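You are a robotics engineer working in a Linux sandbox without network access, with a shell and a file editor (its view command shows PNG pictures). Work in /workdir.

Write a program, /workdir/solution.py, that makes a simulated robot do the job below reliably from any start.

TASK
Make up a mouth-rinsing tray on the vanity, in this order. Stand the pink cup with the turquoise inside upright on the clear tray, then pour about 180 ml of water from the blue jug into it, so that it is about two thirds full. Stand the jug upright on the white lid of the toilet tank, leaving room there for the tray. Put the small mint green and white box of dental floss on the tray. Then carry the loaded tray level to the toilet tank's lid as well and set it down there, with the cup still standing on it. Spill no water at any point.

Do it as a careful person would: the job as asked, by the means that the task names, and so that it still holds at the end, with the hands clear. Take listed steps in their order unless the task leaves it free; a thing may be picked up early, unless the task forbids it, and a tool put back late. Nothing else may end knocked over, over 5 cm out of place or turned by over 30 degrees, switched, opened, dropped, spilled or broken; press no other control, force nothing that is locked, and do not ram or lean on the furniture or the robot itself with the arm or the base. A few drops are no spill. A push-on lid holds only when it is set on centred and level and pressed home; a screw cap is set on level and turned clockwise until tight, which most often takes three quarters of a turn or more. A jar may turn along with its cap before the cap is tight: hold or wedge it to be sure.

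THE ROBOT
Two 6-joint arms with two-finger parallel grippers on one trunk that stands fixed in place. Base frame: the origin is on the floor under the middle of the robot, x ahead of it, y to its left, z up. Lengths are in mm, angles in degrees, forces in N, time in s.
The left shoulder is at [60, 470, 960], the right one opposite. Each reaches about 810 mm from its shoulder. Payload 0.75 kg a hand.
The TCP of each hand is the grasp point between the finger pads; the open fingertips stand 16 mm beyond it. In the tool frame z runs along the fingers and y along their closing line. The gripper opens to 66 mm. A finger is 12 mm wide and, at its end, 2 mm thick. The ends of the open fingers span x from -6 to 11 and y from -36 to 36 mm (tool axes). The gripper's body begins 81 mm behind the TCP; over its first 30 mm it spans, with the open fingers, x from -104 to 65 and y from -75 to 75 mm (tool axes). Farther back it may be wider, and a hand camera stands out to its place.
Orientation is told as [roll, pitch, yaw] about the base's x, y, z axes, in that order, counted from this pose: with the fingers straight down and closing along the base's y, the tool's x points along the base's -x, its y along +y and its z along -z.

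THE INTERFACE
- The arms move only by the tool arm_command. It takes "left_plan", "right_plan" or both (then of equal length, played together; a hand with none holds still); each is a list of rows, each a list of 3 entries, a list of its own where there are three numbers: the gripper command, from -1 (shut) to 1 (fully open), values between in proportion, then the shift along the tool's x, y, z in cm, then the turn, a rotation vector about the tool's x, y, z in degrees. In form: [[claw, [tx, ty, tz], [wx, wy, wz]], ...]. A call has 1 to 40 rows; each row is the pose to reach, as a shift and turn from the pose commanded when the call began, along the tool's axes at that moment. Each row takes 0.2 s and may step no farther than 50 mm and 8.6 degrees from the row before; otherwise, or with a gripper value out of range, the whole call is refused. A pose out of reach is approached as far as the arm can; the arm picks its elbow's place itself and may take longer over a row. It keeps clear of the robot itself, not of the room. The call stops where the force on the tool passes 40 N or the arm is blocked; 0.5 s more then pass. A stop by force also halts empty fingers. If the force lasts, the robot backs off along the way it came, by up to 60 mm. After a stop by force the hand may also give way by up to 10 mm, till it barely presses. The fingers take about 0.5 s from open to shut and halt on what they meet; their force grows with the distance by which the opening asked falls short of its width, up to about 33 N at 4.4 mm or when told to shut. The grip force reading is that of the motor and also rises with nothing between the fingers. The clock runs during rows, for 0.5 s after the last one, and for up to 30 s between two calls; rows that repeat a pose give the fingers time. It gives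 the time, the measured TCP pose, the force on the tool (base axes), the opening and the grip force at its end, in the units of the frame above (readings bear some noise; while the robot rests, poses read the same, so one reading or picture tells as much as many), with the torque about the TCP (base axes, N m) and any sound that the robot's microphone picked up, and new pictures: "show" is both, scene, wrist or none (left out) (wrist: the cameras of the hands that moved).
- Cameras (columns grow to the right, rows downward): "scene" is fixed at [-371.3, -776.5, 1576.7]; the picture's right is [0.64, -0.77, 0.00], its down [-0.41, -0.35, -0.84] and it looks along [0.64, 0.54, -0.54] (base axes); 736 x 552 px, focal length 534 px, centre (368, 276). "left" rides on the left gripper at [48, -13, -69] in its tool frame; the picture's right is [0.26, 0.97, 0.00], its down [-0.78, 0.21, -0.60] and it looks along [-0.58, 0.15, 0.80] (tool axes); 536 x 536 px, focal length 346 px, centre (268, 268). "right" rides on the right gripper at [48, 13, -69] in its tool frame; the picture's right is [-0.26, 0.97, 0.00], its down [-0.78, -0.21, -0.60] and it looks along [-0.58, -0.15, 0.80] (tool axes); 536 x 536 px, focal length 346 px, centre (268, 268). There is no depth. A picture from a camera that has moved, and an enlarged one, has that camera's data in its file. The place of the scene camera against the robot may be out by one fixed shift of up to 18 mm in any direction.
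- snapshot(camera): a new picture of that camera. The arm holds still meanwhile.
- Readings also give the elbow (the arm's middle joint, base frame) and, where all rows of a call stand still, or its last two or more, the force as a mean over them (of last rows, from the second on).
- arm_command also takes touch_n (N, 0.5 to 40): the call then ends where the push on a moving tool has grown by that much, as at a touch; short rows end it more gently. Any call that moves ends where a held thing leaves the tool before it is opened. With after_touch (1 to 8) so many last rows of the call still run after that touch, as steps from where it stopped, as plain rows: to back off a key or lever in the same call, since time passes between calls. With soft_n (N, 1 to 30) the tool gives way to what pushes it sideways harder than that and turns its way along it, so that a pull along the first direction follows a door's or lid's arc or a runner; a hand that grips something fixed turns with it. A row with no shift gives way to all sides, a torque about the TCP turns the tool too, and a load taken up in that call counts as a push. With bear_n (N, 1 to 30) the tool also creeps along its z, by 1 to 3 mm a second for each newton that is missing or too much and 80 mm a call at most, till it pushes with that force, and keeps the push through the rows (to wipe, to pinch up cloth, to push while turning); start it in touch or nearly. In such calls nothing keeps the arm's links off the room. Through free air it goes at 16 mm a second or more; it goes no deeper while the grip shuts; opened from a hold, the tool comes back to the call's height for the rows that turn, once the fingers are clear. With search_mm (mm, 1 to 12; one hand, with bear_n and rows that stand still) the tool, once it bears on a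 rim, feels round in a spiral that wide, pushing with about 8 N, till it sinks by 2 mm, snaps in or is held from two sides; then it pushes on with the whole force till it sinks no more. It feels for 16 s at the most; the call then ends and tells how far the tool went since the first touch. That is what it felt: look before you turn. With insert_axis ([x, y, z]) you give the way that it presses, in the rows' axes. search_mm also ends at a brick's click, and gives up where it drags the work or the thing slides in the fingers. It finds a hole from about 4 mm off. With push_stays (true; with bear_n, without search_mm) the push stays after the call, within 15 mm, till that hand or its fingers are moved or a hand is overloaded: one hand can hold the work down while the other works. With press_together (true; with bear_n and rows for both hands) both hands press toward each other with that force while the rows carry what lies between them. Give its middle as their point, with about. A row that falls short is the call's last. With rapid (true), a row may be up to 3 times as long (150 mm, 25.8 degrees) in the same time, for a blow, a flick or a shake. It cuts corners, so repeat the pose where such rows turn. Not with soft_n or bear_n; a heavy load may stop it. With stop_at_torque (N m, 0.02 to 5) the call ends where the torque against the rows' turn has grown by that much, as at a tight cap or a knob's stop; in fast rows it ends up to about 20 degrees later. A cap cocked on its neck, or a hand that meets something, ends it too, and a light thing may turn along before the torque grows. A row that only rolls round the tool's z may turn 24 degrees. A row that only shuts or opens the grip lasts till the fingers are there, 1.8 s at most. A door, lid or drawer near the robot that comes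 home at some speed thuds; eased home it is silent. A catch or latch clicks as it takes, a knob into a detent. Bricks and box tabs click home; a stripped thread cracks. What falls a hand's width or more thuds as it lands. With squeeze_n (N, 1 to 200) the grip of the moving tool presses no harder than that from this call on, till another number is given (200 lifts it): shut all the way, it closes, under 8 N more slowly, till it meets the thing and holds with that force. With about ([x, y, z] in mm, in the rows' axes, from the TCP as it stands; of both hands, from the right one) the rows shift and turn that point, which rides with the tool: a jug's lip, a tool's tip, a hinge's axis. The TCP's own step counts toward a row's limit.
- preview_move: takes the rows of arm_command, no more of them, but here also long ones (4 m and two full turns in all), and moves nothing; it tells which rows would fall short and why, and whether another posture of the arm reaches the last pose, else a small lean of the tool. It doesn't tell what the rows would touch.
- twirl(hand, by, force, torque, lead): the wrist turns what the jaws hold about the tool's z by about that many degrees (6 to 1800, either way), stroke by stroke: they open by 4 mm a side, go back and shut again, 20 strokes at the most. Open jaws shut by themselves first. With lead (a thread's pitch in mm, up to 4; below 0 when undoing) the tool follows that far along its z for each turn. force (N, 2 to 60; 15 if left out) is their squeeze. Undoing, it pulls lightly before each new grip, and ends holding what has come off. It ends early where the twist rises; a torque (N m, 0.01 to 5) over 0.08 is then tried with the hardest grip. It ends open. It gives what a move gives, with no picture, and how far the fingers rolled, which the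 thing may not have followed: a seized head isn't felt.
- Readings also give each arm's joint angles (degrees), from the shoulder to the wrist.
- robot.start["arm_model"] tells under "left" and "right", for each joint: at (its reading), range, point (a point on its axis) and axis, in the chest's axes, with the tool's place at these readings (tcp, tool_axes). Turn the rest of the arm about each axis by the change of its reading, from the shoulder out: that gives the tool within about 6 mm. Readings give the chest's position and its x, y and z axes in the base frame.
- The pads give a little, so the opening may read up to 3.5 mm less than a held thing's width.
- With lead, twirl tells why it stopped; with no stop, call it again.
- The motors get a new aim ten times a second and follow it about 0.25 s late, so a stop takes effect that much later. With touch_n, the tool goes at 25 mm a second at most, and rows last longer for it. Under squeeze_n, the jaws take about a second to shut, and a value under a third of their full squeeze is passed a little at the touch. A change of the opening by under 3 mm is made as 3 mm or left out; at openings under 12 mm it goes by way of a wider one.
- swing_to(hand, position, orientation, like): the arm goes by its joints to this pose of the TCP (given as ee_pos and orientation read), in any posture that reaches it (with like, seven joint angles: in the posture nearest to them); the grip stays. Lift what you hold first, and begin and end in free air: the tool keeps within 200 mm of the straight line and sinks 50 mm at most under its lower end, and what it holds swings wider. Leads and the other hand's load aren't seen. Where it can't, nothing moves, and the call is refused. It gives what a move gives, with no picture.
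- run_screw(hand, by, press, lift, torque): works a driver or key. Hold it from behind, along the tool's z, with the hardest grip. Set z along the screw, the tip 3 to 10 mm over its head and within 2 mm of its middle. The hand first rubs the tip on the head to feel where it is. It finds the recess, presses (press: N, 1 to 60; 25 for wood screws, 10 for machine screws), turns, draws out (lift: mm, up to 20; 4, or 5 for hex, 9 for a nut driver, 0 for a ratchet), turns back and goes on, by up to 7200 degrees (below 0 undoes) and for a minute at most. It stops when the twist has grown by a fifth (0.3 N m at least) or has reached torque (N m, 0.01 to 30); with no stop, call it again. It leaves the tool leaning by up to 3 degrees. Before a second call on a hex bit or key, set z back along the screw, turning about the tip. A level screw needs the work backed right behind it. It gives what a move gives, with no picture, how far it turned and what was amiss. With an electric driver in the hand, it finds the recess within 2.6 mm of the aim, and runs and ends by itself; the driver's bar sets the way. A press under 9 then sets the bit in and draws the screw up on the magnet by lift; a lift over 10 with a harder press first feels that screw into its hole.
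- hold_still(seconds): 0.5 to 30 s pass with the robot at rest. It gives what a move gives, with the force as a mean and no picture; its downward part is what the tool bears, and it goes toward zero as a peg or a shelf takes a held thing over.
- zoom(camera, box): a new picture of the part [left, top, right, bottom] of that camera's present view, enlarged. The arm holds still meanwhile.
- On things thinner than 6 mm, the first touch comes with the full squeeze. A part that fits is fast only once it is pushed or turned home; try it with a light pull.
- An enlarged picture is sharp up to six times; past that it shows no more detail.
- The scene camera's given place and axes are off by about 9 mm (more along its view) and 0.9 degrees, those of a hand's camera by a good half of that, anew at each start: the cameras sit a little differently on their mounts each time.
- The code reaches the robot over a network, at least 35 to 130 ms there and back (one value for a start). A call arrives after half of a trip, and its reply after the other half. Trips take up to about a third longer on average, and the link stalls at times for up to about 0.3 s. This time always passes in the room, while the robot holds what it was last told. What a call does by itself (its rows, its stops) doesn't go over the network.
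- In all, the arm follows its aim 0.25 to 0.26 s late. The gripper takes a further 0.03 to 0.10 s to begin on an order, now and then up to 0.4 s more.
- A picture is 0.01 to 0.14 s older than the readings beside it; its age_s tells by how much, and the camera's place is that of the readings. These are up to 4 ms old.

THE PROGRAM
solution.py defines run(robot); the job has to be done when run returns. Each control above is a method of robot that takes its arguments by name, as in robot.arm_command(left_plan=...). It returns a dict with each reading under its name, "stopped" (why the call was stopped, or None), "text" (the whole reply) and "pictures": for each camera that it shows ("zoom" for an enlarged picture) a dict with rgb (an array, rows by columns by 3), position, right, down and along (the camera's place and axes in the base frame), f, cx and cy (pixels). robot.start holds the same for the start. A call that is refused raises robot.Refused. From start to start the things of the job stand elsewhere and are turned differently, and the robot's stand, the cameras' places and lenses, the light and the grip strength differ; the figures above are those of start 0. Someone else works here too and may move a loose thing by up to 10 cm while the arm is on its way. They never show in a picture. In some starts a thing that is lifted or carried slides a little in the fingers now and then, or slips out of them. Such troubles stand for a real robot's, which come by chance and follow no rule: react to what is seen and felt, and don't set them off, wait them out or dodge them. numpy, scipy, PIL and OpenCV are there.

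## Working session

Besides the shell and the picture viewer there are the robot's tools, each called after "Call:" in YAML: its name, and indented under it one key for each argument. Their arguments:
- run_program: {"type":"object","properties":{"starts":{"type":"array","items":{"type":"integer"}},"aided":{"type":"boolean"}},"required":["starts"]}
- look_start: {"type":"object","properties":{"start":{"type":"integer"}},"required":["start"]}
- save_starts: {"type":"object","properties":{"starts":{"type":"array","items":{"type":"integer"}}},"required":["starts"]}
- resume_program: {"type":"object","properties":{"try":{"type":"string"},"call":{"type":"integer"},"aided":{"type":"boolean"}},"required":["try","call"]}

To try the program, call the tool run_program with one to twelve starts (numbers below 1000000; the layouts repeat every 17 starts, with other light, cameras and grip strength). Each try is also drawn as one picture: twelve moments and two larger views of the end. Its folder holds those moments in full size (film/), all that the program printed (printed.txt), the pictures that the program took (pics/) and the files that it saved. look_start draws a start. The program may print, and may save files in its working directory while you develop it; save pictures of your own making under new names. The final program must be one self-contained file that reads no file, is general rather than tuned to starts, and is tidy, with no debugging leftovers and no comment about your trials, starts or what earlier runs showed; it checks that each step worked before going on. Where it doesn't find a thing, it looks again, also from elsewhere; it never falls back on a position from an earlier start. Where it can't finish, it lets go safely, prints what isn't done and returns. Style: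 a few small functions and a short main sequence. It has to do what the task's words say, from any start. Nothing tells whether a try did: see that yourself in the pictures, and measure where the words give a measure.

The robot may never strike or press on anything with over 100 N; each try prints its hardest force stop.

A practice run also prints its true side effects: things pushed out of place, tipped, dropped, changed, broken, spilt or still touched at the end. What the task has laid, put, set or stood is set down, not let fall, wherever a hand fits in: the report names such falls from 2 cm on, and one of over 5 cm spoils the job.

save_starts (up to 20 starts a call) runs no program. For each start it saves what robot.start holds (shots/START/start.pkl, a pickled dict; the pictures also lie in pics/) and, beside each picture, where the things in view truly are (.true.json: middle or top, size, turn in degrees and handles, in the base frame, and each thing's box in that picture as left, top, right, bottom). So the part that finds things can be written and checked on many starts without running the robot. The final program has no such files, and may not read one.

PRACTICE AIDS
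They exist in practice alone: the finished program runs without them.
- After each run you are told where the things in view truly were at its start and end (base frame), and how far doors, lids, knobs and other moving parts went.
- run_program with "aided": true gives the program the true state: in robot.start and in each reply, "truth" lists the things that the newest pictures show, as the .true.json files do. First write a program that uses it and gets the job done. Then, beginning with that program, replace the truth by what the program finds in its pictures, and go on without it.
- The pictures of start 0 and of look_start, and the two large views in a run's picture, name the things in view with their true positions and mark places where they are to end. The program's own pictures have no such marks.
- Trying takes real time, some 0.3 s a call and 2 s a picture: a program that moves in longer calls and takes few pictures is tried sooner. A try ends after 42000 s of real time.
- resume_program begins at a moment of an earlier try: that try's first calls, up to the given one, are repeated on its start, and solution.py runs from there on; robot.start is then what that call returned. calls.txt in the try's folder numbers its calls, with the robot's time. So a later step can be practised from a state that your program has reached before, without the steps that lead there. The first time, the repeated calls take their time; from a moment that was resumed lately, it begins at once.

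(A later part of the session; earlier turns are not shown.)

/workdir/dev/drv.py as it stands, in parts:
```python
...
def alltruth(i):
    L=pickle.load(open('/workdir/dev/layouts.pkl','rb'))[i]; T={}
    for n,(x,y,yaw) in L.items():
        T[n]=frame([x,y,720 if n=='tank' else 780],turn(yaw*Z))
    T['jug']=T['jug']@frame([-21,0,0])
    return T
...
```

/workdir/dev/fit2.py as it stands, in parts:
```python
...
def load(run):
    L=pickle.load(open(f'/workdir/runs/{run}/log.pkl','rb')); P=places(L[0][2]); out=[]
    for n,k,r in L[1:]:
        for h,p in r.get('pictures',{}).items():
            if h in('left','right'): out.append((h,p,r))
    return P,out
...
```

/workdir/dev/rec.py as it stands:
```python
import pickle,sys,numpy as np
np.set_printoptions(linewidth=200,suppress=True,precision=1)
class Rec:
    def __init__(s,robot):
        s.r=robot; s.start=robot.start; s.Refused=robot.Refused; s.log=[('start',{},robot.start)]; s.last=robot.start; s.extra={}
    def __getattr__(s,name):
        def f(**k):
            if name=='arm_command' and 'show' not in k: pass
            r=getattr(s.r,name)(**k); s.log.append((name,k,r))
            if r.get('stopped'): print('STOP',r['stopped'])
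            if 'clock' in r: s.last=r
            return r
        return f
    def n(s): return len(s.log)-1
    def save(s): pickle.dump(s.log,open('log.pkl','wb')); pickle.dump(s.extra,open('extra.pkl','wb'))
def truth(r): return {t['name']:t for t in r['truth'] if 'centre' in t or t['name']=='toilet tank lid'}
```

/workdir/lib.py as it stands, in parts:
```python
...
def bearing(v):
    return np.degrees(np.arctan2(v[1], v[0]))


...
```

```bash
cd /workdir && cat src/g_pour.py src/h_job.py; cat dev/wrap.py dev/off.py dev/x_shoulder.py; ls dev; ls; nproc
```

```text
# ---------------------------------------------------------------- pouring

DOSE = 180.0        # ml
HEAD = 6.2          # how far the jug is tipped beyond brimming while the water runs


def pouring(cup, towards, lip, angle):
    """The pose of the jug, tipped by angle towards a bearing over the point of its rim at bearing lip.

    As it tips, the lip comes over the cup's middle, as low as the jug's wall allows.
    """
    ahead, slope = np.interp(angle, (0, 20, 35), (-52, -20, 5)), np.radians(np.clip(85 - angle, 8, 50))
    height = (CUP.rim + 5) * np.tan(slope) + 5 / np.cos(slope) + np.interp(angle, (0, 35), (26, 0))
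    place = cup[:3, 3] + ahead * heading(towards) + (CUP.height + height) * Z
    return frame(place, turn(towards * Z) @ turn(angle * Y)) @ frame([-JUG.top, 0, -JUG.height]) @ spun(-lip)


def pour_ways(room):
    """Routes of the jug to the cup and through the pour, with the hand across from the lip and the handle aside."""
    steepest = brim_angle(room.water["jug"] + room.water["cup"] - DOSE) + HEAD + 2
    tips = [np.array([pouring(room.at["cup"], towards, 0, angle) for angle in (0, 20, 40, 58, steepest)])
            for towards in range(-180, 180, 15)]

    def ways(start, grip):
        for lip in bearing(grip[:3, 3]) + np.array([160, 180, 200]):
            if abs(wrapped(lip)) > 45:
                for poses, rise in itertools.product(tips @ spun(-lip), (50, 115)):
                    yield [upright(start, VANITY_TOP + rise), upright(poses[0], VANITY_TOP + rise), *poses]
    return ways


def watch_pour(room, towards, lip):
    """Bring the left camera to where it sees jug and cup, out of the pour's way, and find the cup from there."""
    left, right, cup = room.left, room.right, room.at["cup"]
    jugs = [pouring(cup, towards, lip, angle) for angle in (0, 20, 45, 60, 80)]
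    room.reserved = np.vstack([arm_points(right, jug @ right.hold.grip) for jug in jugs]
                              + [apply(jug, JUG_LOAD.points) for jug in jugs])
    points = np.vstack([apply(cup, CUP.points), apply(jugs[2], JUG.points)])
    views = survey(left, room, points, 1, (42, 50), (270, 320), towards + np.array([-90, -75, -60, -45, 45, 60, 75, 90]))
    room.reserved = np.zeros((0, 3))
    seen = sight("cup", views, cup, 20)
    if seen is None or apart(seen, cup) > 15:
        raise Trouble("the cup is not where it was seen")
    room.note("cup", seen)


def pour(room, towards, lip):
    """Pour what the cup lacks in one brisk go: a weak stream would cling to the jug and run down its wall."""
    def jug(angle):
        return pouring(room.at["cup"], towards, lip, angle)

    def tip(*angles):
        carry(right, *map(jug, angles), step=12)

    right, lack = room.right, DOSE - room.water["cup"]
    first, last = brim_angle(room.water["jug"]), brim_angle(room.water["jug"] - lack) + HEAD
    angles = np.unique([0, 10, 20, *(first - np.array([24, 18, 12, 6]))])
    try:
        for stage in (angles[:1], angles[1:-3], angles[-3:-1], angles[-1:], angles[-1:]):
            tip(*stage)
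            seen = refit(right, room.left.look(), JUG)
        if not seen:
            raise Trouble("the jug's lip cannot be told")
        tip(angles[-1])
        right.settle(1.0)
        print('pour', room.water, first, last)
        rows = [first, first + 7, *np.linspace(first + 9, last, round(lack / 17)), *np.arange(last - 8, first - 14, -8)]
        room.water["cup"] = None
        right.follow([right.joints_for(jug(angle) @ right.hold.grip) for angle in rows])
    finally:
        tip(*angles[angles < tilt(carried_pose(right)) + 1][::-1])
# ---------------------------------------------------------------- the steps of the job

def stands_on(room, name, base, half):
    """Whether a thing was last seen standing within half (x, y) of the middle of another."""
    return name in room.at and base in room.at and (abs((inverse(room.at[base]) @ room.at[name])[:2, 3]) < half).all()


def tray_places(room, places, turns):
    """Poses on the tray's floor, in a frame with y away from the wall that the right hand will take."""
    tray = room.at["tray"]
    tray = tray if tray[:3, 1] @ (tray[:3, 3] - room.right.shoulder) > 0 else tray @ spun(180)
    return [tray @ frame([x, y, TRAY_FLOOR]) @ spun(angle) for x, y in places for angle in turns]


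def tank_places(room, xs, y, turns):
    return [room.at["tank"] @ frame([x, y, 0]) @ spun(angle) for x in xs for angle in turns]


def set_on_tray(room, load, places):
    """Stand a thing on the tray with the left hand. places() tells where, by the tray's newest pose."""
    take(room.left, room, load, ways_to(places()))
    find(room.right, room, "tray")
    park(room.right, room)
    put(room.left, room, route_for(room.left, room, ways_to(places())))
    find(room.left, room, load.name)


def stand_cup(room):
    set_on_tray(room, CUP_LOAD, lambda: tray_places(room, [(35, 7)], range(0, 360, 20)))


def add_floss(room):
    set_on_tray(room, FLOSS_LOAD, lambda: tray_places(room, [(-62, 0)], (90, 270, 70, 110, 250, 290)))


def ways_to_tank(room):
    return ways_to(tank_places(room, (-10, -30), -160, range(0, 360, 15)), (60, 115))


def fetch_jug(room):
    """Stand the jug where the right hand has room to take it."""
    spots = [room.at["tank"] @ frame([x, y, VANITY_TOP - TANK_TOP]) @ spun(angle)
             for x in range(-260, -139, 30) for y in (420, 450, 480) for angle in range(90, 201, 20)]
    ways = ways_to([spot for spot in spots if apart(spot, frame(room.right.shoulder)) < 660])
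    arm = room.right if plan(room.right, room, JUG_LOAD, ways) else room.left
    take(arm, room, JUG_LOAD, ways)
    put(arm, room, route_for(arm, room, ways))


def fill_cup(room):
    def ways(start, grip):
        stows = [route[-1] @ grip for route in ways_to_tank(room)(start, grip)]
        return pour_ways(room)(start, grip) if right.leeway(np.array(stows)).max() > 3 else []

    right = room.right
    if not right.hold:
        room.water["jug"] = water_in(find(right, room, "jug"), JUG, room.at["jug"])
        if room.water["jug"] is None:
            raise Trouble("no water is to be seen in the jug")
        if not plan(right, room, JUG_LOAD, ways):
            return fetch_jug(room)
        take(right, room, JUG_LOAD, ways)
    park(room.left, room)
    route = route_for(right, room, pour_ways(room))
    carry(right, *route[1:4])
    towards = bearing(route[-1][:, 2])
    lip, before = towards - bearing(route[3][:, 0]), room.water["cup"]
    watch_pour(room, towards, lip)
    pour(room, towards, lip)
    gauge_cup(room)
    room.water["jug"] -= room.water["cup"] - before


def gauge_cup(room):
    water = water_in([room.left.look()], CUP, room.at["cup"])
    if water is None:
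        water = water_in(find(room.left, room, "cup"), CUP, room.at["cup"])
    if water is None:
        raise Trouble("no water is to be seen in the cup")
    print('water', water)
    room.water["cup"] = water


def stow_jug(room):
    take(room.right, room, JUG_LOAD, ways_to_tank(room))
    park(room.left, room)
    put(room.right, room, route_for(room.right, room, ways_to_tank(room)))
    find(room.right, room, "jug")


def carry_tray(room):
    left, right = room.left, room.right
    ways = ways_to(tank_places(room, (-10, -28), 50, (90, 270)), (35,))
    views = find(right, room, "tray")
    if (cup := sight("cup", views, room.at["cup"], 120)) is not None:
        room.note("cup", cup)
    take(right, room, TRAY_LOAD, ways)
    for _ in range(2):
        views = survey(left, room, apply(carried_pose(right) @ right.hold.parts["cup"], CUP.points), 1, (30, 45), (260,))
        refit(right, views[0], CUP)
        carry(right, upright(carried_pose(right), VANITY_TOP + 35), step=6)
    park(left, room)
    put(right, room, route_for(right, room, ways))
    for name in ("cup", "floss"):
        find(right, room, name)


STEPS = [       # each step, what is amiss while it is not done, and how that is told
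    (get_bearings, "the arms are not calibrated", lambda room: room.calibrated),
    (look_around, "the things are not all found", lambda room: not room.unseen),
    (stand_cup, "the cup is not on the tray", lambda room: stands_on(room, "cup", "tray", (60, 22))),
    (fill_cup, "the cup is not filled", lambda room: (room.water["cup"] or 0) > DOSE - 25),
    (stow_jug, "the jug is not on the tank", lambda room: stands_on(room, "jug", "tank", (60, 200))),
    (add_floss, "the floss is not on the tray", lambda room: stands_on(room, "floss", "tray", (88, 42))),
    (carry_tray, "the tray is not on the tank", lambda room: stands_on(room, "tray", "tank", (50, 150))),
]


def undone(room):
    return [(step, lack) for step, lack, is_done in STEPS if not is_done(room)]


def let_go(arm, room):
    """Stand what the hand still holds where it was taken from, and leave the hand open."""
    if arm.hold and holds(arm):
        put(arm, room, route_for(arm, room, ways_to([arm.hold.origin])))
    elif arm.hold:
        release(arm, room)
    elif arm.opening < OPEN:
        draw_back(arm, arm.opening)


def recover(room):
    """After a trouble: empty the hands, and look anew at the things."""
    room.reserved = np.zeros((0, 3))
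    for arm in (room.right, room.left):
        let_go(arm, room)
    if not room.unseen:
        for name in ("tray", "cup", "floss", "jug"):
            find(room.left if name in ("cup", "floss") and room.at[name][1, 3] > -150 else room.right, room, name)
        if room.water["cup"] is None:
            gauge_cup(room)


def attempt(robot, action, *arguments):
    """Do an action and tell whether it went through."""
    try:
        action(*arguments)
    except (Trouble, robot.Refused) as trouble:
        print(f"Trouble: {trouble}")
        return False
    return True


def run(robot):
    room, in_order = Room(robot), True
    for _ in range(len(STEPS) + 12):
        if undone(room):
            in_order = attempt(robot, undone(room)[0][0] if in_order else recover, room)
    for arm in (room.left, room.right):
        attempt(robot, let_go, arm, room)
        attempt(robot, park, arm, room)
    lacks = [lack for _, lack in undone(room)]
    print(f"Not done: {'; '.join(lacks)}." if lacks else f"Done, with {room.water['cup']:.0f} ml in the cup.")
import sys,os,glob,pickle,time,traceback,builtins
sys.path[:0]=['/workdir','/workdir/dev']
import importlib.util,shutil
from rec import *
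NAMES={'cup':'rinsing cup','jug':'bath jug','tray':'clear tray','floss':'dental floss box','tank':'toilet tank lid'}
def main(robot,hook=None,limit=1):
    fails=[0]
    shutil.copy('/workdir/lib.py','lib.py'); sys.path.insert(0,os.getcwd())
    import lib
    rb=Rec(robot); out=open('notes.txt','w',buffering=1); t0=time.time()
    def say(*a,**k): builtins.print(f"[{rb.n()} {rb.last['clock']:.0f}s]",*a,file=out)
    lib.print=say
    start=int(os.getcwd().split('start')[-1].split('_')[0])
    def true_pose(name):
        for n,k,r in rb.log[::-1][:8]:
            for t in r.get('truth',[]):
                if t['name']==NAMES[name] and ('centre' in t or name=='tank'):
                    c=np.array([*t['centre'][:2],t['foot_top_z'][0]]) if 'centre' in t else np.array(t['top'])
                    if name=='jug': c=c-21*lib.heading(t['yaw'])
                    return c,t['yaw'],t.get('tilt')
    note=lib.Room.note
    def noted(room,name,pose):
        note(room,name,pose); t=true_pose(name)
        say('note',name,pose[:3,3],round(lib.bearing(pose[:,0])),'' if t is None else f"err {pose[:3,3]-t[0]} yaw {lib.wrapped(lib.bearing(pose[:,0])-t[1]+90*(name=='tank')*-1,360 if name=='jug' else 180):.0f} tilt {t[2]}")
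    lib.Room.note=noted
    attempt=lib.attempt; rooms=[]
    def tried(robot_,action,*a):
        room=a[-1]
        if len(a)==1:
            for x in(room.left,room.right): x.robot=None
            pickle.dump(room,open(f"/workdir/dev/state/ck_{start}_{rb.last['clock']:.1f}.pkl",'wb'))
            for x in(room.left,room.right): x.robot=rb
        rb.extra['errors']=[room.left.errors,room.right.errors]
        say('STEP',action.__name__,f'real {time.time()-t0:.0f}s')
        ok=attempt(robot_,action,*a)
        fails[0]+=not ok
        if fails[0]>=limit: raise SystemError('dev limit')
        return ok
    lib.attempt=tried
    if robot.start['clock']>0:
        room=pickle.load(open(f"/workdir/dev/state/ck_{start}_{robot.start['clock']:.1f}.pkl",'rb'))
        for x in(room.left,room.right): x.robot=rb
        R=lib.Room; lib.Room=lambda r:room
    if hook: hook(lib,rb,say)
    try: lib.run(rb)
    except Exception: say(traceback.format_exc()); raise
    finally:
        rb.save(); out.close(); L=open('notes.txt').read().splitlines(); print('\n'.join(l for l in L if 'Trouble' in l or 'one' in l.split(']')[-1][:9]))
import sys,pickle,time,types; sys.path.insert(0,'/workdir')
import lib; from lib import *
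np.set_printoptions(linewidth=200,suppress=True,precision=2)
def log(run): return pickle.load(open(f'/workdir/runs/{run}/log.pkl','rb'))
def mkarms(L):
    rb=types.SimpleNamespace(start=L[0][2]); return [Arm(rb,'left'),Arm(rb,'right')]
def mkview(arm,r):
    arm.reading=r; return View(r['pictures'][arm.side],arm.pose()@arm.lens(),arm.joints())
def truth(r): return {t['name']:t for t in r['truth'] if 'centre' in t or t['name']=='toilet tank lid'}
def allviews(run,errors=None):
    L=log(run); arms=dict(zip(('left','right'),mkarms(L)))
    if errors is not None: arms['left'].errors,arms['right'].errors=errors
    for i,(n,k,r) in enumerate(L):
        if 'left_orientation' in r:
            for a in arms.values(): a.reading=r
        for cam,p in r.get('pictures',{}).items():
            side=k['camera'] if cam=='zoom' else cam
            if side in arms: a=arms[side]; yield i,side,cam,View(p,a.pose()@a.lens(),a.joints())
import sys; sys.path[:0]=['/workdir','/workdir/dev']
from lib import *
np.set_printoptions(linewidth=200,suppress=True,precision=1)
def main(robot):
    a=Arm(robot,'right'); a.opening=0
    import pickle
    L=pickle.load(open('/workdir/runs/018_start13/log.pkl','rb')); b=Arm(type('R',(),{'start':L[0][2]}),'right'); aim=b.read_pose()
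    for n,k,r in L[1:99]:
        if n=='arm_command' and 'right_plan' in k:
            c,t,w=k['right_plan'][-1]; aim=aim@frame(np.array(t)*10,turn(w))
    a.aim=aim; q=a.backward(aim)
    def go(d,tag='',n=4):
        q=a.backward(a.aim); qs=[q+np.array(d)*(k+1)/n for k in range(n)]
        try: a.send([a.forward(x) for x in qs]); s=''
        except Trouble as t: s='STOP '+a.reading['stopped'][:17]
        r=a.reading; print(tag,'cmd',qs[-1][1:3],'got',a.joints()[1:3],'z',r['right_ee_pos'][2],'F',np.array(r['right_ft_force']),round(np.linalg.norm(r['right_ft_force'])),'w',a.width(),s)
        return s
    for k in range(14):
        if go([0,-.6,-.25,0,.6,0],'up'): break
    go([0,0,-1,0,1,0],'elbow')
    for k in range(4):
        go([0,-3,-1,0,3,0],'up fast',6)
    for k in range(3):
        go([0,1,5,0,-5,0],'bend',6)
    for k in range(3):
        go([0,-4,-1,0,4,0],'up fast',6)
__pycache__
base.py
drv.py
ed.py
fingers.py
fit1.py
fit2.py
fit3.py
fric.py
fric2.py
fric3.py
layouts.pkl
mont.py
off.py
old
rec.py
rect.py
s010.py
s012.py
state
study1.py
study2.py
study3.py
study4.py
study5.py
study6.py
t_app.py
t_app2.py
t_app3.py
t_cal.py
t_cmd.py
t_corner.py
t_find.py
t_floss.py
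t_floss2.py
t_floss3.py
t_force.py
t_lag.py
t_lag2.py
t_level.py
t_level2.py
t_prof.py
t_shift.py
t_show.py
t_stop.py
t_tank.py
t_tint.py
vis.py
vol.py
wrap.py
x_shoulder.py
__pycache__
build.sh
dev
lib.py
pics
runs
shots
solution.py
src
start0
summ.py
2
```

View /workdir/start0/pics/000_scene.png

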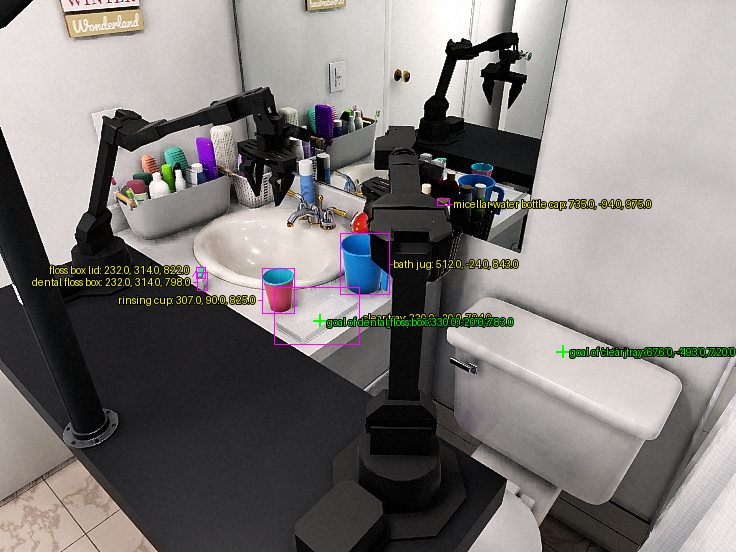

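```bash
cd /workdir && cat dev/study5.py dev/t_force.py dev/t_cmd.py dev/t_show.py; ls runs; python3 - <<'P'
import pickle,numpy as np
L=pickle.load(open('dev/layouts.pkl','rb'))
print(type(L))
for k in (L if isinstance(L,dict) else range(len(L))):
    print(k, L[k] if k==0 else '')
P
```

```text
import sys; sys.path[:0]=['/workdir/dev']
from drv import *
import types,itertools,dataclasses
np.set_printoptions(linewidth=220,suppress=True,precision=0)
END=dataclasses.replace(FLOSS_LOAD,grips=list(wall_grips(32*Z,0,(0,15,30,45),0)),opening=58)
def mk(i):
    st=pickle.load(open(f'/workdir/shots/{i}/start.pkl','rb'))
    room=Room(types.SimpleNamespace(start=st)); T=alltruth(i)
    for n in('tray','floss','jug','cup'): room.note(n,T[n])
    room.note('tank',frame(T['tank'][:3,3])); room.water['jug']=330
    return room
def tell(arm,room,load,ways,tag=''):
    t=time.time(); f=plan(arm,room,load,ways)
    if not f: return f'{tag} NONE',None
    g,r=f
    return f"{tag} p{180-tilt(g):.0f} c{comfort(arm,room,load,g,in_steps(r)):.0f} t{time.time()-t:.0f}",f
def one(i):
    room=mk(i); left,right=room.left,room.right; out=[str(i)]
    s,f=tell(left,room,CUP_LOAD,ways_to(tray_places(room,[(35,7)],range(0,360,20))),'cup'); out.append(s); room.note('cup',f[1][-1])
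    pw,tw=pour_ways(room),ways_to_tank(room)
    def ways(start,grip):
        stows=[route[-1]@grip for route in tw(start,grip)]
        return pw(start,grip) if right.leeway(np.array(stows)).max()>3 else []
    s,f=tell(right,room,JUG_LOAD,ways,'jug'); out.append(s)
    if f:
        right.hold=Hold(JUG_LOAD,f[0],0,{}); right.goal=right.joints_for(f[1][3]@f[0]); del room.at['jug'],room.at['handle']
        s,f=tell(right,room,JUG_LOAD,tw,'stow'); out.append(s); right.hold=None
    room.note('jug',f[1][-1] if f else tank_places(room,(-10,),-160,(90,))[0])
    s,f=tell(left,room,FLOSS_LOAD,ways_to(tray_places(room,[(-62,0)],(90,270,70,110,250,290))),'floss'); out.append(s); room.note('floss',f[1][-1])
    s,f=tell(right,room,TRAY_LOAD,ways_to(tank_places(room,(-10,-28),50,(90,270)),(35,)),f'tray'); out.append(s+('' if not f else f" {(inverse(room.at['tank'])@f[1][-1])[0,3]:.0f} {bearing(f[1][-1][:,0]):.0f} g{f[0][:2,3]} lee {right.leeway(f[1]@f[0])} hb {bearing(room.at['jug'][:,0]):.0f}"))
    return ' | '.join(out)
if __name__=='__main__':
    from multiprocessing import Pool
    for r in Pool(2).imap(one,range(17)): print(r)
from off import *
run,side,a0,a1=sys.argv[1],sys.argv[2],int(sys.argv[3]),int(sys.argv[4])
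L=log(run); a=mkarms(L)[side=='right']
np.set_printoptions(precision=1)
for i in range(a0,min(a1+1,len(L))):
    n,k,r=L[i]
    if n!='arm_command' or side+'_plan' not in k: continue
    a.reading=r; P=k[side+'_plan']
    print(i,len(P),'q',a.joints(),'p',a.read_pose()[:3,3],'F',np.array(r[side+'_ft_force']),'T',np.array(r[side+'_torque']),'w',r[side+'_width'],'STOP' if r['stopped'] else '')
from off import *
run,side,a0,a1=sys.argv[1],sys.argv[2],int(sys.argv[3]),int(sys.argv[4]); nrow=int(sys.argv[5])
L=log(run); a=mkarms(L)[side=='right']; aim=a.read_pose()
np.set_printoptions(precision=1)
def torques(a,r):
    q=a.joints(); F=np.array(r[side+'_ft_force']); P=lambda q:a.forward(q)[:3,3]/1000
    return np.array([(P(q+.01*d)-P(q))@F/np.radians(.01) for d in np.eye(6)])
for i in range(1,min(a1+1,len(L))):
    n,k,r=L[i]
    if n!='arm_command' or side+'_plan' not in k: continue
    a.reading=r; aims=[aim@frame(np.array(t)*10,turn(w)) for c,t,w in k[side+'_plan']]
    aim=a.read_pose() if r['stopped'] else aims[-1]
    if i>=a0:
        Q=a.backward(np.array(aims))
        print(i,len(Q),'cmd',' '.join(f'{q[1]:.1f}/{q[2]:.1f}' for q in Q[:nrow]),'.. end',Q[-1][1:3],'got',a.joints()[1:3],'tau',torques(a,r)[1:3],'F',np.array(r[side+'_ft_force']),(r['stopped'] or '')[:18])
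from off import *
# usage: cols scale run:call ...
ims=[]; cols,sc=int(sys.argv[1]),float(sys.argv[2]); cache={}
for s in sys.argv[3:]:
    run,cs=s.split(':'); L=cache.setdefault(run,None) or log(run); cache={run:L}
    for c in cs.split(','):
        for p in L[int(c)][2].get('pictures',{}).values():
            im=np.ascontiguousarray(p['rgb'][:536,:536]); cv2.putText(im,f'{run[4:]} {c}',(10,28),0,.8,(255,0,0),2); ims.append(im)
while len(ims)%cols: ims.append(0*ims[0])
M=np.vstack([np.hstack(ims[k:k+cols]) for k in range(0,len(ims),cols)])
cv2.imwrite('/workdir/pics/m.png',cv2.resize(M[...,::-1],None,fx=sc,fy=sc,interpolation=cv2.INTER_AREA))
002_start1
003_start1
004_start1
004_start4
005_start15
005_start2
006_start15
006_start2
007_start15
007_start2
008_start2
009_start2
010_start2
011_start2
012_start2
013_start2
015_start2
016_start2
017_start12
017_start15
017_start20
017_start7
018_start12
018_start13
018_start15
018_start20
018_start22
018_start7
019_start12
020_start13
<class 'dict'>
0 {'cup': [307.0, 90.0, 170.0], 'tray': [330.0, -20.0, 0.0], 'jug': [512.0, -24.0, -99.0], 'floss': [232.0, 314.0, 46.0], 'tank': [676.0, -493.0, -90.0]}
1 
2 
3 
4 
5 
6 
7 
8 
9 
10 
11 
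12 
13 
14 
15 
16 
```

```bash
cd /workdir/dev && cat drv.py | head -40; python3 - <<'P'
import sys; sys.path[:0]=['/workdir/dev']
from drv import *
np.set_printoptions(precision=0,suppress=True)
for i in range(17):
    T=alltruth(i); j=T['jug']; p=j[:3,3]
    print(i,'jug',p[:2],'hb',round(bearing(j[:,0])),'DR',round(np.hypot(p[0]-60,p[1]+470)),'DL',round(np.hypot(p[0]-60,p[1]-470)),'tank',T['tank'][:2,3],'jug in tank',(p-T['tank'][:3,3])[:2],'tray',T['tray'][:2,3],round(bearing(T['tray'][:,0])),'cup',T['cup'][:2,3])
P
cd ..; grep -h "^\[.*\] pour\|level jug" runs/01[678]*/notes.txt | head -50
```

```text
import sys,os,pickle,time
sys.path[:0]=['/workdir','/workdir/dev']
from lib import *
from rec import *
def start_no(): return int(os.getcwd().split('start')[-1].split('_')[0])
def calibrated(rb):
    room=Room(rb); left,right=arms=[room.left,room.right]
    T=alltruth(start_no()%17)
    for n in('cup','jug','tray','floss'): room.at[n]=T[n]
    f=f'/workdir/dev/state/err{start_no()}.pkl'
    if os.path.exists(f):
        left.errors,right.errors=pickle.load(open(f,'rb'))
    else:
        pts=np.vstack([apply(T[k.name],np.vstack(k.parts)[::9]) for k in(CUP,JUG)])
        views={}
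        for a,o in((left,right),(right,left)):
            park(o,room); views[a.side]=survey(a,room,pts)
        print('misfit',calibrate(arms,views))
        pickle.dump([a.errors for a in arms],open(f,'wb'))
    rb.extra['errors']=[a.errors for a in arms]
    return left,right,room
def alltruth(i):
    L=pickle.load(open('/workdir/dev/layouts.pkl','rb'))[i]; T={}
    for n,(x,y,yaw) in L.items():
        T[n]=frame([x,y,720 if n=='tank' else 780],turn(yaw*Z))
    T['jug']=T['jug']@frame([-21,0,0])
    return T
def tpose(t):
    c=np.array([*t['centre'][:2],t['foot_top_z'][0]])
    if t['name']=='bath jug': c=c-21*heading(t['yaw'])
    return frame(c,turn(t['yaw']*Z))
def show(p): return f"{p[:3,3].round(1)} tilt {tilt(p):.1f} to {bearing(p[:,2]):.0f} yaw {bearing(p[:,0]):.0f}"
def tshow(r,name):
    for t in r.get('truth',[]):
        if t['name']==name and 'centre' in t: return {k:v for k,v in t.items() if k not in('box','name','size')}
def ckpt(rb,room,name,**k):
    for a in(room.left,room.right): a.robot=None
    pickle.dump((room,k),open(f'/workdir/dev/state/{start_no()}_{name}.pkl','wb'))
    for a in(room.left,room.right): a.robot=rb
    print('CKPT',name,'call',rb.n())
0 jug [515.  -3.] hb -99 DR 652 DL 657 tank [ 676. -493.] jug in tank [-161.  490.] tray [330. -20.] 0 cup [307.  90.]
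1 jug [521. -20.] hb 180 DR 644 DL 673 tank [ 676. -493.] jug in tank [-155.  473.] tray [330. -20.] 0 cup [313.  99.]
2 jug [514. -33.] hb 77 DR 630 DL 678 tank [ 676. -493.] jug in tank [-162.  460.] tray [290. -47.] -168 cup [271. 169.]
3 jug [521. -20.] hb 180 DR 644 DL 673 tank [ 676. -493.] jug in tank [-155.  473.] tray [296. -46.] -179 cup [271. 178.]
4 jug [517.   6.] hb 86 DR 660 DL 651 tank [ 676. -443.] jug in tank [-159.  449.] tray [330.  30.] 0 cup [268. 137.]
5 jug [521. -20.] hb 180 DR 644 DL 673 tank [ 676. -493.] jug in tank [-155.  473.] tray [330. -20.] 0 cup [301. 124.]
6 jug [521. -20.] hb 180 DR 644 DL 673 tank [ 676. -493.] jug in tank [-155.  473.] tray [330. -20.] 0 cup [260.  90.]
7 jug [521.  30.] hb 180 DR 680 DL 637 tank [ 676. -443.] jug in tank [-155.  473.] tray [330.  30.] 0 cup [260. 140.]
8 jug [518. -62.] hb 93 DR 613 DL 702 tank [ 676. -493.] jug in tank [-158.  431.] tray [330. -20.] 0 cup [330.  97.]
9 jug [521. -20.] hb 180 DR 644 DL 673 tank [ 676. -493.] jug in tank [-155.  473.] tray [330. -20.] 0 cup [312. 106.]
10 jug [521. -44.] hb 97 DR 627 DL 690 tank [ 676. -493.] jug in tank [-155.  449.] tray [333. -51.] -1 cup [293. 114.]
11 jug [521.  30.] hb 180 DR 680 DL 637 tank [ 676. -443.] jug in tank [-155.  473.] tray [330.  30.] 0 cup [262. 183.]
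12 jug [571.  30.] hb 180 DR 715 DL 674 tank [ 726. -443.] jug in tank [-155.  473.] tray [333.  20.] -180 cup [310. 140.]
13 jug [571. -20.] hb 180 DR 681 DL 708 tank [ 726. -493.] jug in tank [-155.  473.] tray [380. -20.] 0 cup [302. 116.]
14 jug [517.  49.] hb 94 DR 692 DL 622 tank [ 676. -443.] jug in tank [-159.  492.] tray [330.  30.] 0 cup [260. 140.]
15 jug [568.  67.] hb -94 DR 739 DL 649 tank [ 726. -443.] jug in tank [-158.  510.] tray [380.  30.] 0 cup [359. 142.]
16 jug [521.  30.] hb 180 DR 680 DL 637 tank [ 676. -443.] jug in tank [-155.  473.] tray [330.  30.] 0 cup [267. 216.]
[87 253s] level jug 59.5 0.15 0.025
[87 253s] level jug 58.75 0.15 0.009
[87 253s] level jug 58.5 0.15 0.01
[116 308s] pour {'cup': 0.0, 'jug': np.float64(355.25239539602296)} 52.5751281752695 70.84109898112862
[89 280s] level jug 59.0 0.15 0.013
[89 280s] level jug 59.0 0.15 0.016
[89 280s] level jug 58.25 0.147 0.013
[150 472s] level jug 58.75 0.15 0.011
[150 472s] level jug 59.0 0.15 0.012
[150 472s] level jug 59.0 0.15 0.016
[88 270s] level jug 59.0 0.15 0.012
[88 270s] level jug 59.75 0.15 0.031
[88 270s] level jug 58.5 0.149 0.012
[91 287s] level jug 58.75 0.15 0.012
[91 287s] level jug 58.5 0.146 0.009
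[91 287s] level jug 58.75 0.14 0.012
[149 470s] level jug 58.75 0.141 0.016
[149 470s] level jug 58.25 0.15 0.01
[149 470s] level jug 59.25 0.144 0.028
[206 650s] level jug 58.75 0.141 0.013
[206 650s] level jug 59.0 0.15 0.017
[206 650s] level jug 59.0 0.143 0.025
[88 278s] level jug 59.5 0.15 0.022
[88 278s] level jug 59.0 0.15 0.015
[88 278s] level jug 58.5 0.15 0.01
[149 473s] level jug 58.75 0.15 0.01
[149 473s] level jug 59.0 0.15 0.014
[149 473s] level jug 59.25 0.15 0.016
[209 665s] level jug 58.5 0.15 0.009
[209 665s] level jug 59.25 0.15 0.013
[209 665s] level jug 59.25 0.15 0.013
[89 277s] level jug 59.0 0.15 0.022
[89 277s] level jug 59.0 0.15 0.02
[89 277s] level jug 58.75 0.149 0.013
[89 268s] level jug 58.75 0.15 0.016
[89 268s] level jug 58.75 0.15 0.015
[89 268s] level jug 58.5 0.15 0.009
[87 266s] level jug 59.0 0.15 0.012
[87 266s] level jug 59.5 0.15 0.025
[87 266s] level jug 58.5 0.15 0.009
[91 282s] level jug 59.25 0.15 0.014
[91 282s] level jug 58.5 0.147 0.012
[91 282s] level jug 58.75 0.14 0.014
[115 331s] pour {'cup': 0.0, 'jug': np.float64(355.25239539602296)} 52.5751281752695 70.84109898112862
[88 259s] level jug 59.0 0.15 0.02
[88 259s] level jug 58.75 0.15 0.011
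[88 259s] level jug 59.0 0.15 0.012
[112 301s] pour {'cup': 0.0, 'jug': np.float64(357.0273804002233)} 52.463098071717916 70.70632969311895
[88 276s] level jug 59.5 0.15 0.026
[88 276s] level jug 58.75 0.15 0.01
```

```bash
cd /workdir && cat runs/020_start13/printed.txt | head -50; for r in 016_start2 018_start22 018_start20 018_start7 018_start13 018_start12 018_start15; do echo == $r; grep -n "approach jug" -A3 runs/$r/notes.txt | head -5; done
```

```text
up cmd [41.1 56.3] got [45.9 56.4] z 907.4 F [ 12.4  10.4 -15.6] 22 w 3.6 
up cmd [40.5 56. ] got [45.7 56.3] z 908.4 F [ 21.4  18.1 -17.6] 33 w 3.6 
up cmd [39.9 55.8] got [45.7 56.2] z 909.4 F [4.4 3.1 0.8] 5 w 3.6 STOP stopped in row 4 
elbow cmd [45.7 55.2] got [45.8 56.1] z 908.1 F [-11.3 -11.7  -6.2] 17 w 3.6 
up fast cmd [42.7 54.2] got [45.8 55.1] z 909.9 F [  4.1   4.3 -15.1] 16 w 3.6 
up fast cmd [39.7 53.2] got [43.1 54.4] z 944.0 F [-2.8 -2.4  1.5] 4 w 0.0 STOP stopped in row 3 
up fast cmd [40.1 53.4] got [42.7 53.1] z 952.6 F [ 1.4  1.7 -8.9] 9 w 0.0 
up fast cmd [37.1 52.4] got [39.  52.9] z 991.7 F [20.4 17.   0.2] 27 w 0.0 
bend cmd [38.1 57.4] got [39.  57.2] z 969.7 F [12.6 11.5  3.5] 17 w 0.0 
bend cmd [39.1 62.4] got [39.  61.6] z 945.7 F [0.9 2.2 4.9] 5 w 0.0 
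bend cmd [40.1 67.4] got [39.1 66.1] z 922.9 F [ 9.5  9.1 14.9] 20 w 0.0 
up fast cmd [36.1 66.4] got [38.1 66.7] z 923.6 F [12.1 12.5 -5.3] 18 w 0.0 
up fast cmd [32.1 65.4] got [33.9 66.5] z 964.6 F [ 7.6  6.  -5.6] 11 w 0.0 
up fast cmd [28.1 64.4] got [29.9 65.4] z 1008.0 F [ 3.2  3.1 -7.9] 9 w 0.0 
== 016_start2
33:[90 270s] approach jug 25.491022786727314 [0.9 0.3 0. ]
34-[96 280s] width 4.3
35-[100 291s] note cup [328.6 -37.5 780. ] 12 err [ 0.6  0.5 -4. ] yaw -50 tilt 0
36-[102 292s] refit jug [np.float64(0.91), np.float64(0.89), np.float64(0.88), np.float64(0.91), np.float64(0.88)] tilt 0.4 was 0.2 [-1.3  1.  -0.1] w 4.3
== 018_start22
33:[90 267s] approach jug 30.39783399222341 [ 0.5 -0.2  0. ]
34-[94 274s] width 4.2
35-[98 287s] note cup [366.6 -19.9 780. ] 20 err [-1.4 -2.9 -4. ] yaw -19 tilt 0
36-[100 288s] refit jug [69. 71. 71. 71. 70.] tilt 5.2 was 0.3 [-6.  14.1  4.5] w 4.2
== 018_start20
33:[94 296s] approach jug 30.39783399222341 [0.8 0.1 0. ]
34-[98 304s] width 4.9
35-[102 318s] note cup [331.9 -44.9 780. ] 122 err [ 0.9  1.1 -4. ] yaw 12 tilt 0
36-[104 318s] refit jug [89. 88. 87. 88. 89.] tilt 0.8 was 1.1 [1.9 5.  4.4] w 5.2
== 018_start7
33:[91 289s] approach jug 40.27459405669657 [-0.8 -0.2  0. ]
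34-[95 297s] width 4.8
35-[99 309s] note cup [369.2  29.3 780. ] -60 err [ 4.2 -1.7 -4. ] yaw 88 tilt 0
36-[101 310s] refit jug [ 8.  9. 32. 26. 15.] tilt 18.9 was 0.2 [ 28.1  16.2 -16.9] w 2.9
== 018_start13
33:[92 282s] approach jug 40.27459405669657 [ 1.8 -0.6  0. ]
34-[97 290s] width 4.3
35-[99 294s] Trouble: the right arm was stopped: stopped in row 4 (right hand): the force on the tool passed its limit at 40 N (the readings are from after the stop); the commanded pose is now the measured one
36-[99 294s] STEP recover real 456s
== 018_start12
33:[91 280s] approach jug 45.23060544410416 [-0.2 -0.6  0. ]
34-[95 290s] width 9.1
35-[97 295s] Trouble: the right arm was stopped: stopped in row 5 (right hand): the force on the tool passed its limit at 40 N (the readings are from after the stop); the commanded pose is now the measured one
36-[97 295s] STEP recover real 450s
== 018_start15
33:[91 282s] approach jug 35.32865620299896 [-0.7 -0.1  0. ]
34-[95 291s] width 5.6
35-[97 296s] Trouble: the left arm was stopped: stopped in row 5 (left hand): the force on the tool passed its limit at 40 N (the readings are from after the stop); the commanded pose is now the measured one
36-[97 296s] STEP recover real 462s
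```

```bash
cd /workdir/dev && python3 t_cmd.py 018_start15 left 92 100 8; echo; python3 t_cmd.py 018_start12 right 92 99 8; echo; python3 t_cmd.py 018_start13 right 93 101 8; echo; python3 t_cmd.py 018_start7 right 92 99 8; echo;  python3 t_cmd.py 018_start20 right 95 102 8; echo; python3 t_cmd.py 018_start22 right 91 99 8; echo; python3 t_cmd.py 016_start2 right 91 99 8
```

```text
92 5 cmd 35.7/65.4 35.7/65.4 35.7/65.4 35.7/65.4 35.7/65.4 .. end [35.7 65.4] got [35.5 65.1] tau [-0.8  1.8] F [-7.1  7.9  1.4] 
93 8 cmd 36.3/65.3 37.2/64.6 38.7/63.4 40.2/62.1 41.4/61.0 42.2/60.3 43.0/59.6 43.3/59.3 .. end [43.3 59.3] got [43.  59.2] tau [0.9 5.4] F [-17.7  17.1   0.4] 
94 11 cmd 43.6/59.1 44.3/58.4 42.0/57.3 42.0/56.4 42.0/55.6 42.0/55.0 42.0/54.8 45.2/55.3 .. end [47.9 55.3] got [47.5 54.7] tau [-2.7 -0.8] F [-2.9  3.4  4.6] 
95 5 cmd 47.9/55.3 47.9/55.3 47.9/55.3 47.9/55.3 47.9/55.3 .. end [47.9 55.3] got [47.6 55. ] tau [-4.7 -3.9] F [ 3.7 -4.2  6.5] 
96 10 cmd 46.5/54.8 45.2/54.2 44.9/53.6 44.6/52.9 44.3/52.2 44.2/51.6 44.0/51.1 43.9/50.7 .. end [43.8 50.3] got [47.1 50.6] tau [9.2 5.6] F [ -0.4   0.1 -13.9] 
97 40 cmd 42.4/49.5 41.6/49.5 40.7/49.5 39.9/49.5 39.0/49.5 38.1/49.5 41.6/50.6 41.6/52.0 .. end [44.8 50.2] got [47.  50.2] tau [3.4 5.1] F [-11.8  12.1  -4. ] stopped in row 5 (
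98 11 cmd 43.0/50.0 42.4/50.0 44.0/51.1 46.0/51.7 46.0/54.1 46.0/57.3 44.1/56.9 42.4/56.1 .. end [42.4 49.3] got [47. 51.] tau [3.9 5.6] F [-12.8  12.7  -4.6] stopped in row 3 (
99 21 cmd 44.8/51.1 42.8/50.8 42.0/50.8 41.2/50.8 40.3/50.8 39.5/50.8 38.7/50.8 42.2/52.5 .. end [46.  49.8] got [46.8 53.5] tau [1.  1.8] F [-5.   4.3 -0.9] stopped in row 3 (

92 5 cmd 38.2/66.4 38.2/66.4 38.2/66.4 38.2/66.4 38.2/66.4 .. end [38.2 66.4] got [37.9 66.4] tau [1.2 4.9] F [-14.6 -13.7  -1.2] 
93 11 cmd 39.1/65.7 40.2/64.4 42.0/62.5 43.8/60.4 45.3/58.6 43.1/57.4 43.1/56.2 43.1/55.8 .. end [47.6 56.3] got [47.2 55.8] tau [-2.6 -0.8] F [-3.6 -2.7  4.2] 
94 13 cmd 45.1/55.6 45.1/54.4 45.1/52.6 45.1/51.0 45.1/49.7 45.1/48.7 45.1/48.3 48.4/48.8 .. end [53.3 48.8] got [52.9 48.4] tau [-3.6 -2.1] F [-0.8 -0.5  5.3] 
95 5 cmd 53.3/48.8 53.3/48.8 53.3/48.8 53.3/48.8 53.3/48.8 .. end [53.3 48.8] got [52.9 48.9] tau [-4.6 -3.7] F [3.6 4.3 6. ] 
96 10 cmd 52.1/48.5 50.6/47.9 50.2/47.4 49.9/46.7 49.6/46.1 49.4/45.6 49.2/45.1 49.1/44.7 .. end [49.  44.4] got [53.  44.2] tau [9.  4.2] F [  6.5   4.9 -13.5] 
97 29 cmd 47.0/44.0 46.8/43.1 45.8/43.1 44.9/43.1 43.9/43.1 43.0/43.1 42.0/43.1 41.0/43.1 .. end [  7.5 111.9] got [52.9 43.2] tau [-1.6 -2.2] F [5.4 5.9 1.7] stopped in row 5 (
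98 12 cmd 50.4/43.6 48.2/43.3 47.6/43.3 46.9/43.3 48.8/44.5 51.2/44.9 51.2/47.0 51.2/49.3 .. end [46.9 43.8] got [52.8 43.6] tau [3.1 3.8] F [-10.   -8.   -3.4] stopped in row 3 (
99 12 cmd 50.1/44.1 47.9/43.7 46.9/43.7 48.8/45.0 51.2/45.4 51.2/47.5 51.2/50.4 51.2/50.7 .. end [46.9 43.8] got [52.9 43.8] tau [-0.4 -1.2] F [4.  4.9 0.1] stopped in row 3 (

93 5 cmd 33.4/72.8 33.4/72.8 33.4/72.8 33.4/72.8 33.4/72.8 .. end [33.4 72.8] got [33.1 72.5] tau [-3.1 -2.4] F [-0.1  2.5  5. ] 
94 8 cmd 34.1/72.1 35.1/71.2 36.6/69.9 38.1/68.5 39.4/67.2 40.5/66.2 41.3/65.4 41.5/65.1 .. end [41.5 65.1] got [40.9 65.8] tau [-0.5  3.3] F [-13.3 -11.6   2.1] 
95 7 cmd 42.1/64.3 42.9/63.5 44.0/62.4 44.9/61.4 45.7/60.6 46.2/59.9 46.4/59.7 .. end [46.4 59.7] got [45.9 60.1] tau [0.7 5.1] F [-18.2 -15.9   1.4] 
96 1 cmd 46.3/60.4 .. end [46.3 60.4] got [46.  60.1] tau [-2.8 -1.5] F [-1.2 -0.6  4.4] 
97 5 cmd 46.3/60.4 46.3/60.4 46.3/60.4 46.3/60.4 46.3/60.4 .. end [46.3 60.4] got [46.  60.3] tau [-5.  -3.7] F [2.  3.1 7.1] 
98 10 cmd 45.3/60.1 43.7/59.5 43.3/59.1 42.8/58.5 42.5/57.9 42.2/57.5 42.0/57.1 41.9/56.8 .. end [41.7 56.5] got [45.9 56.6] tau [9.4 3.7] F [  9.    6.2 -15. ] 
99 15 cmd 39.1/56.4 38.8/55.7 36.2/61.0 33.1/66.6 30.4/71.6 27.8/76.1 25.5/80.2 23.3/83.9 .. end [16. 96.] got [45.9 57.1] tau [5.  7.3] F [-15.9 -16.2  -5.6] stopped in row 4 (
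100 17 cmd 43.3/57.3 41.0/57.0 43.2/57.9 45.8/58.1 42.6/59.0 39.9/59.2 38.2/60.8 36.5/62.2 .. end [43.7 56.7] got [45.6 59.3] tau [2.5 5. ] F [-13.1 -12.3  -2. ] stopped in row 7 (
101 15 cmd 43.1/60.0 40.9/60.1 39.8/60.9 38.3/62.0 36.5/63.2 35.3/63.9 38.0/62.8 41.0/61.2 .. end [43.7 56.7] got [45.3 60. ] tau [3.2 5.5] F [-13.  -12.3  -3.1] stopped in row 4 (

92 5 cmd 33.0/73.9 33.0/73.9 33.0/73.9 33.0/73.9 33.0/73.9 .. end [33.  73.9] got [32.6 73.6] tau [-2.5 -1.5] F [ 0. -1.  4.] 
93 8 cmd 33.7/73.1 34.7/72.3 36.2/71.0 37.7/69.6 39.0/68.4 39.8/67.6 40.6/66.8 40.9/66.6 .. end [40.9 66.6] got [40.6 66.8] tau [1.2 5.4] F [-15.9 -15.7   0. ] 
94 7 cmd 41.1/66.1 41.8/65.4 42.9/64.3 43.8/63.4 44.5/62.6 45.1/62.0 45.5/61.6 .. end [45.5 61.6] got [45.1 61.9] tau [1.3 5.7] F [-16.6 -18.5   0.6] 
95 5 cmd 45.5/61.6 45.5/61.6 45.5/61.6 45.5/61.6 45.5/61.6 .. end [45.5 61.6] got [45.2 61.8] tau [0.7 4.8] F [-14.6 -16.4   1.2] 
96 10 cmd 44.4/61.4 42.8/61.2 42.4/60.7 41.9/60.1 41.6/59.6 41.3/59.1 41.1/58.7 41.0/58.5 .. end [40.8 58.1] got [43.3 58.5] tau [7.6 5.8] F [ -3.7  -3.9 -11.2] 
97 22 cmd 40.1/57.7 39.8/56.9 39.0/58.9 38.1/60.6 37.2/62.1 36.5/63.4 35.9/64.5 35.4/65.4 .. end [38.8 63.6] got [39.  64.1] tau [3.8 7.7] F [-21.3 -14.7  -4.9] 

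95 5 cmd 30.3/72.6 30.3/72.6 30.3/72.6 30.3/72.6 30.3/72.6 .. end [30.3 72.6] got [29.9 72.3] tau [-3.9 -3.7] F [3.4 3.1 6.7] 
96 8 cmd 31.2/72.3 32.0/71.7 33.2/71.0 34.4/70.4 35.5/69.7 36.4/69.2 37.0/68.8 37.2/68.6 .. end [37.2 68.6] got [36.8 69. ] tau [1.1 5.8] F [-16.7 -15.4   0. ] 
97 7 cmd 37.4/68.2 38.0/67.8 38.9/67.2 39.7/66.7 40.3/66.3 40.7/65.9 40.9/65.8 .. end [40.9 65.8] got [40.7 65.8] tau [1.4 5.9] F [-16.8 -16.6   0.4] 
98 5 cmd 40.9/65.8 40.9/65.8 40.9/65.8 40.9/65.8 40.9/65.8 .. end [40.9 65.8] got [40.9 65.5] tau [1.8 5.9] F [-15.8 -15.9  -0.3] 
99 10 cmd 39.9/65.6 38.3/65.3 38.0/64.8 37.5/64.1 37.2/63.5 37.0/63.0 36.8/62.6 36.6/62.3 .. end [36.5 62. ] got [39.9 62. ] tau [8.6 5.7] F [ -1.   -1.8 -13.7] 
100 17 cmd 34.8/61.8 34.5/61.0 31.9/66.2 28.6/71.9 25.7/77.0 23.0/81.6 20.4/85.9 17.9/89.9 .. end [  5.7 108.3] got [  7.7 108.1] tau [ 2.9 -3.5] F [14.8 13.2 -6.6] 

91 5 cmd 29.8/73.1 29.8/73.1 29.8/73.1 29.8/73.1 29.8/73.1 .. end [29.8 73.1] got [29.7 72.7] tau [-1.5  0.2] F [-4.1 -3.1  2.6] 
92 8 cmd 30.2/73.4 31.0/73.0 32.2/72.4 33.5/71.8 34.5/71.2 35.4/70.7 36.0/70.3 36.2/70.2 .. end [36.2 70.2] got [35.9 70.2] tau [0.2 4.6] F [-14.3 -14.    1.2] 
93 7 cmd 36.6/69.7 37.2/69.3 38.2/68.7 38.9/68.2 39.5/67.7 40.0/67.4 40.2/67.3 .. end [40.2 67.3] got [39.7 67.6] tau [0.7 4.9] F [-14.6 -14.7   1.1] 
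94 5 cmd 40.2/67.3 40.2/67.3 40.2/67.3 40.2/67.3 40.2/67.3 .. end [40.2 67.3] got [39.9 67.4] tau [1.1 5.3] F [-14.3 -15.7   0.5] 
95 10 cmd 39.2/67.1 37.6/66.8 37.2/66.3 36.7/65.6 36.4/65.1 36.2/64.6 36.0/64.2 35.8/63.9 .. end [35.7 63.5] got [38.9 64. ] tau [8.8 5.1] F [  1.6   0.8 -14.4] 
96 22 cmd 34.3/62.8 34.0/62.0 33.0/64.3 31.7/66.6 30.5/68.7 29.5/70.5 28.5/72.2 27.6/73.8 .. end [22.5 82.3] got [25.1 82.5] tau [ 4.6 -1.4] F [14.6 10.8 -8.8] 
99 1 cmd 22.6/82.5 .. end [22.6 82.5] got [24.9 82.7] tau [ 3.6 -1. ] F [10.3  9.  -6.9] 

91 5 cmd 30.4/70.1 30.4/70.1 30.4/70.1 30.4/70.1 30.4/70.1 .. end [30.4 70.1] got [30.3 70.5] tau [1.4 4.6] F [-12.  -10.8  -2.2] 
92 8 cmd 30.8/69.7 31.5/69.5 32.7/69.0 33.9/68.5 34.9/68.0 35.7/67.6 36.3/67.3 36.5/67.2 .. end [36.5 67.2] got [36.4 67.7] tau [1.6 6. ] F [-16.7 -14.6  -0.9] 
93 7 cmd 36.8/67.0 37.4/66.7 38.2/66.3 38.9/65.8 39.5/65.5 40.0/65.2 40.1/65.1 .. end [40.1 65.1] got [40.3 65. ] tau [1.9 6.2] F [-17.7 -15.1  -0.4] 
94 1 cmd 37.6/66.2 .. end [37.6 66.2] got [40.1 65.6] tau [-1.3 -6.6] F [19.3 18.4 -0.9] 
95 1 cmd 37.5/66.2 .. end [37.5 66.2] got [39.9 65.7] tau [ 0.2 -5.3] F [19.4 16.  -3.2] 
96 5 cmd 37.5/66.2 37.5/66.2 37.5/66.2 37.5/66.2 37.5/66.2 .. end [37.5 66.2] got [39.8 65.7] tau [-1.2 -3.3] F [9.2 7.1 0.7] 
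97 10 cmd 37.4/65.8 37.1/65.2 36.8/64.7 36.4/63.9 36.1/63.3 35.9/62.7 35.7/62.3 35.6/61.9 .. end [35.5 61.6] got [38.7 62.4] tau [8.3 5.9] F [ -2.7  -2.4 -13.4] 
98 17 cmd 34.6/60.4 34.4/59.5 31.8/64.6 28.6/70.2 25.7/75.3 22.9/80.0 20.2/84.5 17.5/88.7 .. end [  3.4 109.6] got [  6.  109.1] tau [ 2.1 -3.9] F [13.3 13.3 -5.3] 
```

```bash
cd /workdir; ls runs/020_start13 runs/020_start13/film; cat runs/020_start13/calls.txt | tail -22; python3 - <<'P'
import pickle
s=pickle.load(open('shots/13/start.pkl','rb'))
print(s.keys()); print(s['arm_model']['right']); print(s['text'])
P
```

```text
runs/020_start13:
calls.txt
film
film.png
printed.txt
solution.py

runs/020_start13/film:
00_0s.png
01_27s.png
02_49s.png
03_76s.png
04_107s.png
05_131s.png
06_148s.png
07_175s.png
08_211s.png
09_249s.png
10_279s.png
11_316s.png
91 281.9 s arm_command
92 282.0 s snapshot
93 283.9 s arm_command
94 286.0 s arm_command
95 288.0 s arm_command
96 288.7 s arm_command
97 290.5 s arm_command
98 293.0 s arm_command
99 294.4 s arm_command
100 295.8 s arm_command
101 297.4 s arm_command
102 298.7 s arm_command
103 300.5 s arm_command
104 301.7 s arm_command
105 303.4 s arm_command
106 305.2 s arm_command
107 307.0 s arm_command
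108 308.8 s arm_command
109 310.6 s arm_command
110 312.4 s arm_command
111 314.1 s arm_command
112 315.9 s arm_command
dict_keys(['stopped', 'text', 'clock', 'left_ee_pos', 'left_orientation', 'left_ft_force', 'left_torque', 'left_width', 'left_grip_force', 'left_joint angles', 'left_elbow', 'right_ee_pos', 'right_orientation', 'right_ft_force', 'right_torque', 'right_width', 'right_grip_force', 'right_joint angles', 'right_elbow', 'chest position', 'chest axes', 'pictures', 'arm_model'])
{'at': [49.86, 4.98, 0.0, 80.58, 0.01, 95.0, 49.77], 'range': [[-175.0, 175.0], [-104.0, 70.0], [0.0, 0.0], [2.0, 178.0], [-175.0, 175.0], [-105.0, 126.0], [-175.0, 175.0]], 'point': [[60.0, -470.0, -48.1], [60.0, -470.0, 0.0], [60.0, -470.0, 0.0], [115.0, -404.7, 293.7], [243.6, -252.3, 309.2], [307.9, -176.1, 316.9], [307.2, -176.9, 212.2]], 'axis': [[0.0, 0.0, 1.0], [-0.7644, 0.6447, 0.0], [0.0, 0.0, 0.0], [-0.7644, 0.6447, 0.0], [0.6428, 0.7621, 0.0774], [-0.7644, 0.6447, 0.0002], [-0.0064, -0.0073, -1.0]], 'slides': [False, False, False, False, False, False, False], 'tcp': [306.7, -177.6, 117.2], 'tool_axes': [[-1.0, -0.0008, 0.0056], [-0.0008, 1.0, -0.0073], [-0.0056, -0.0073, -1.0]]}
clock: 0.0
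left_ee_pos: [273.5, 97.3, 1075.7]
left_orientation: [0.6, 0.3, -0.1]
left_ft_force: [-0.6, 0.2, -0.8]
left_torque: [-0.06, -0.05, 0.02]
left_width: 66.0
left_grip_force: 0.0
left_joint angles: [60.2, 14.9, 0.0, 67.2, 0.0, 98.6, 60.1]
left_elbow: [127.0, 353.1, 1234.8]
right_ee_pos: [306.6, -177.7, 1077.2]
right_orientation: [-0.4, 0.3, 0.0]
right_ft_force: [-0.2, 1.3, 0.4]
right_torque: [-0.07, 0.0, -0.02]
right_width: 66.0
right_grip_force: 0.0
right_joint angles: [49.9, 5.0, 0.0, 80.6, 0.0, 95.0, 49.8]
right_elbow: [115.0, -405.0, 1254.1]
chest position: [0.0, 0.1, 959.9]
chest axes: [[1.0, 0.0, 0.0], [0.0, 1.0, 0.0], [0.0, 0.0, 1.0]]
```

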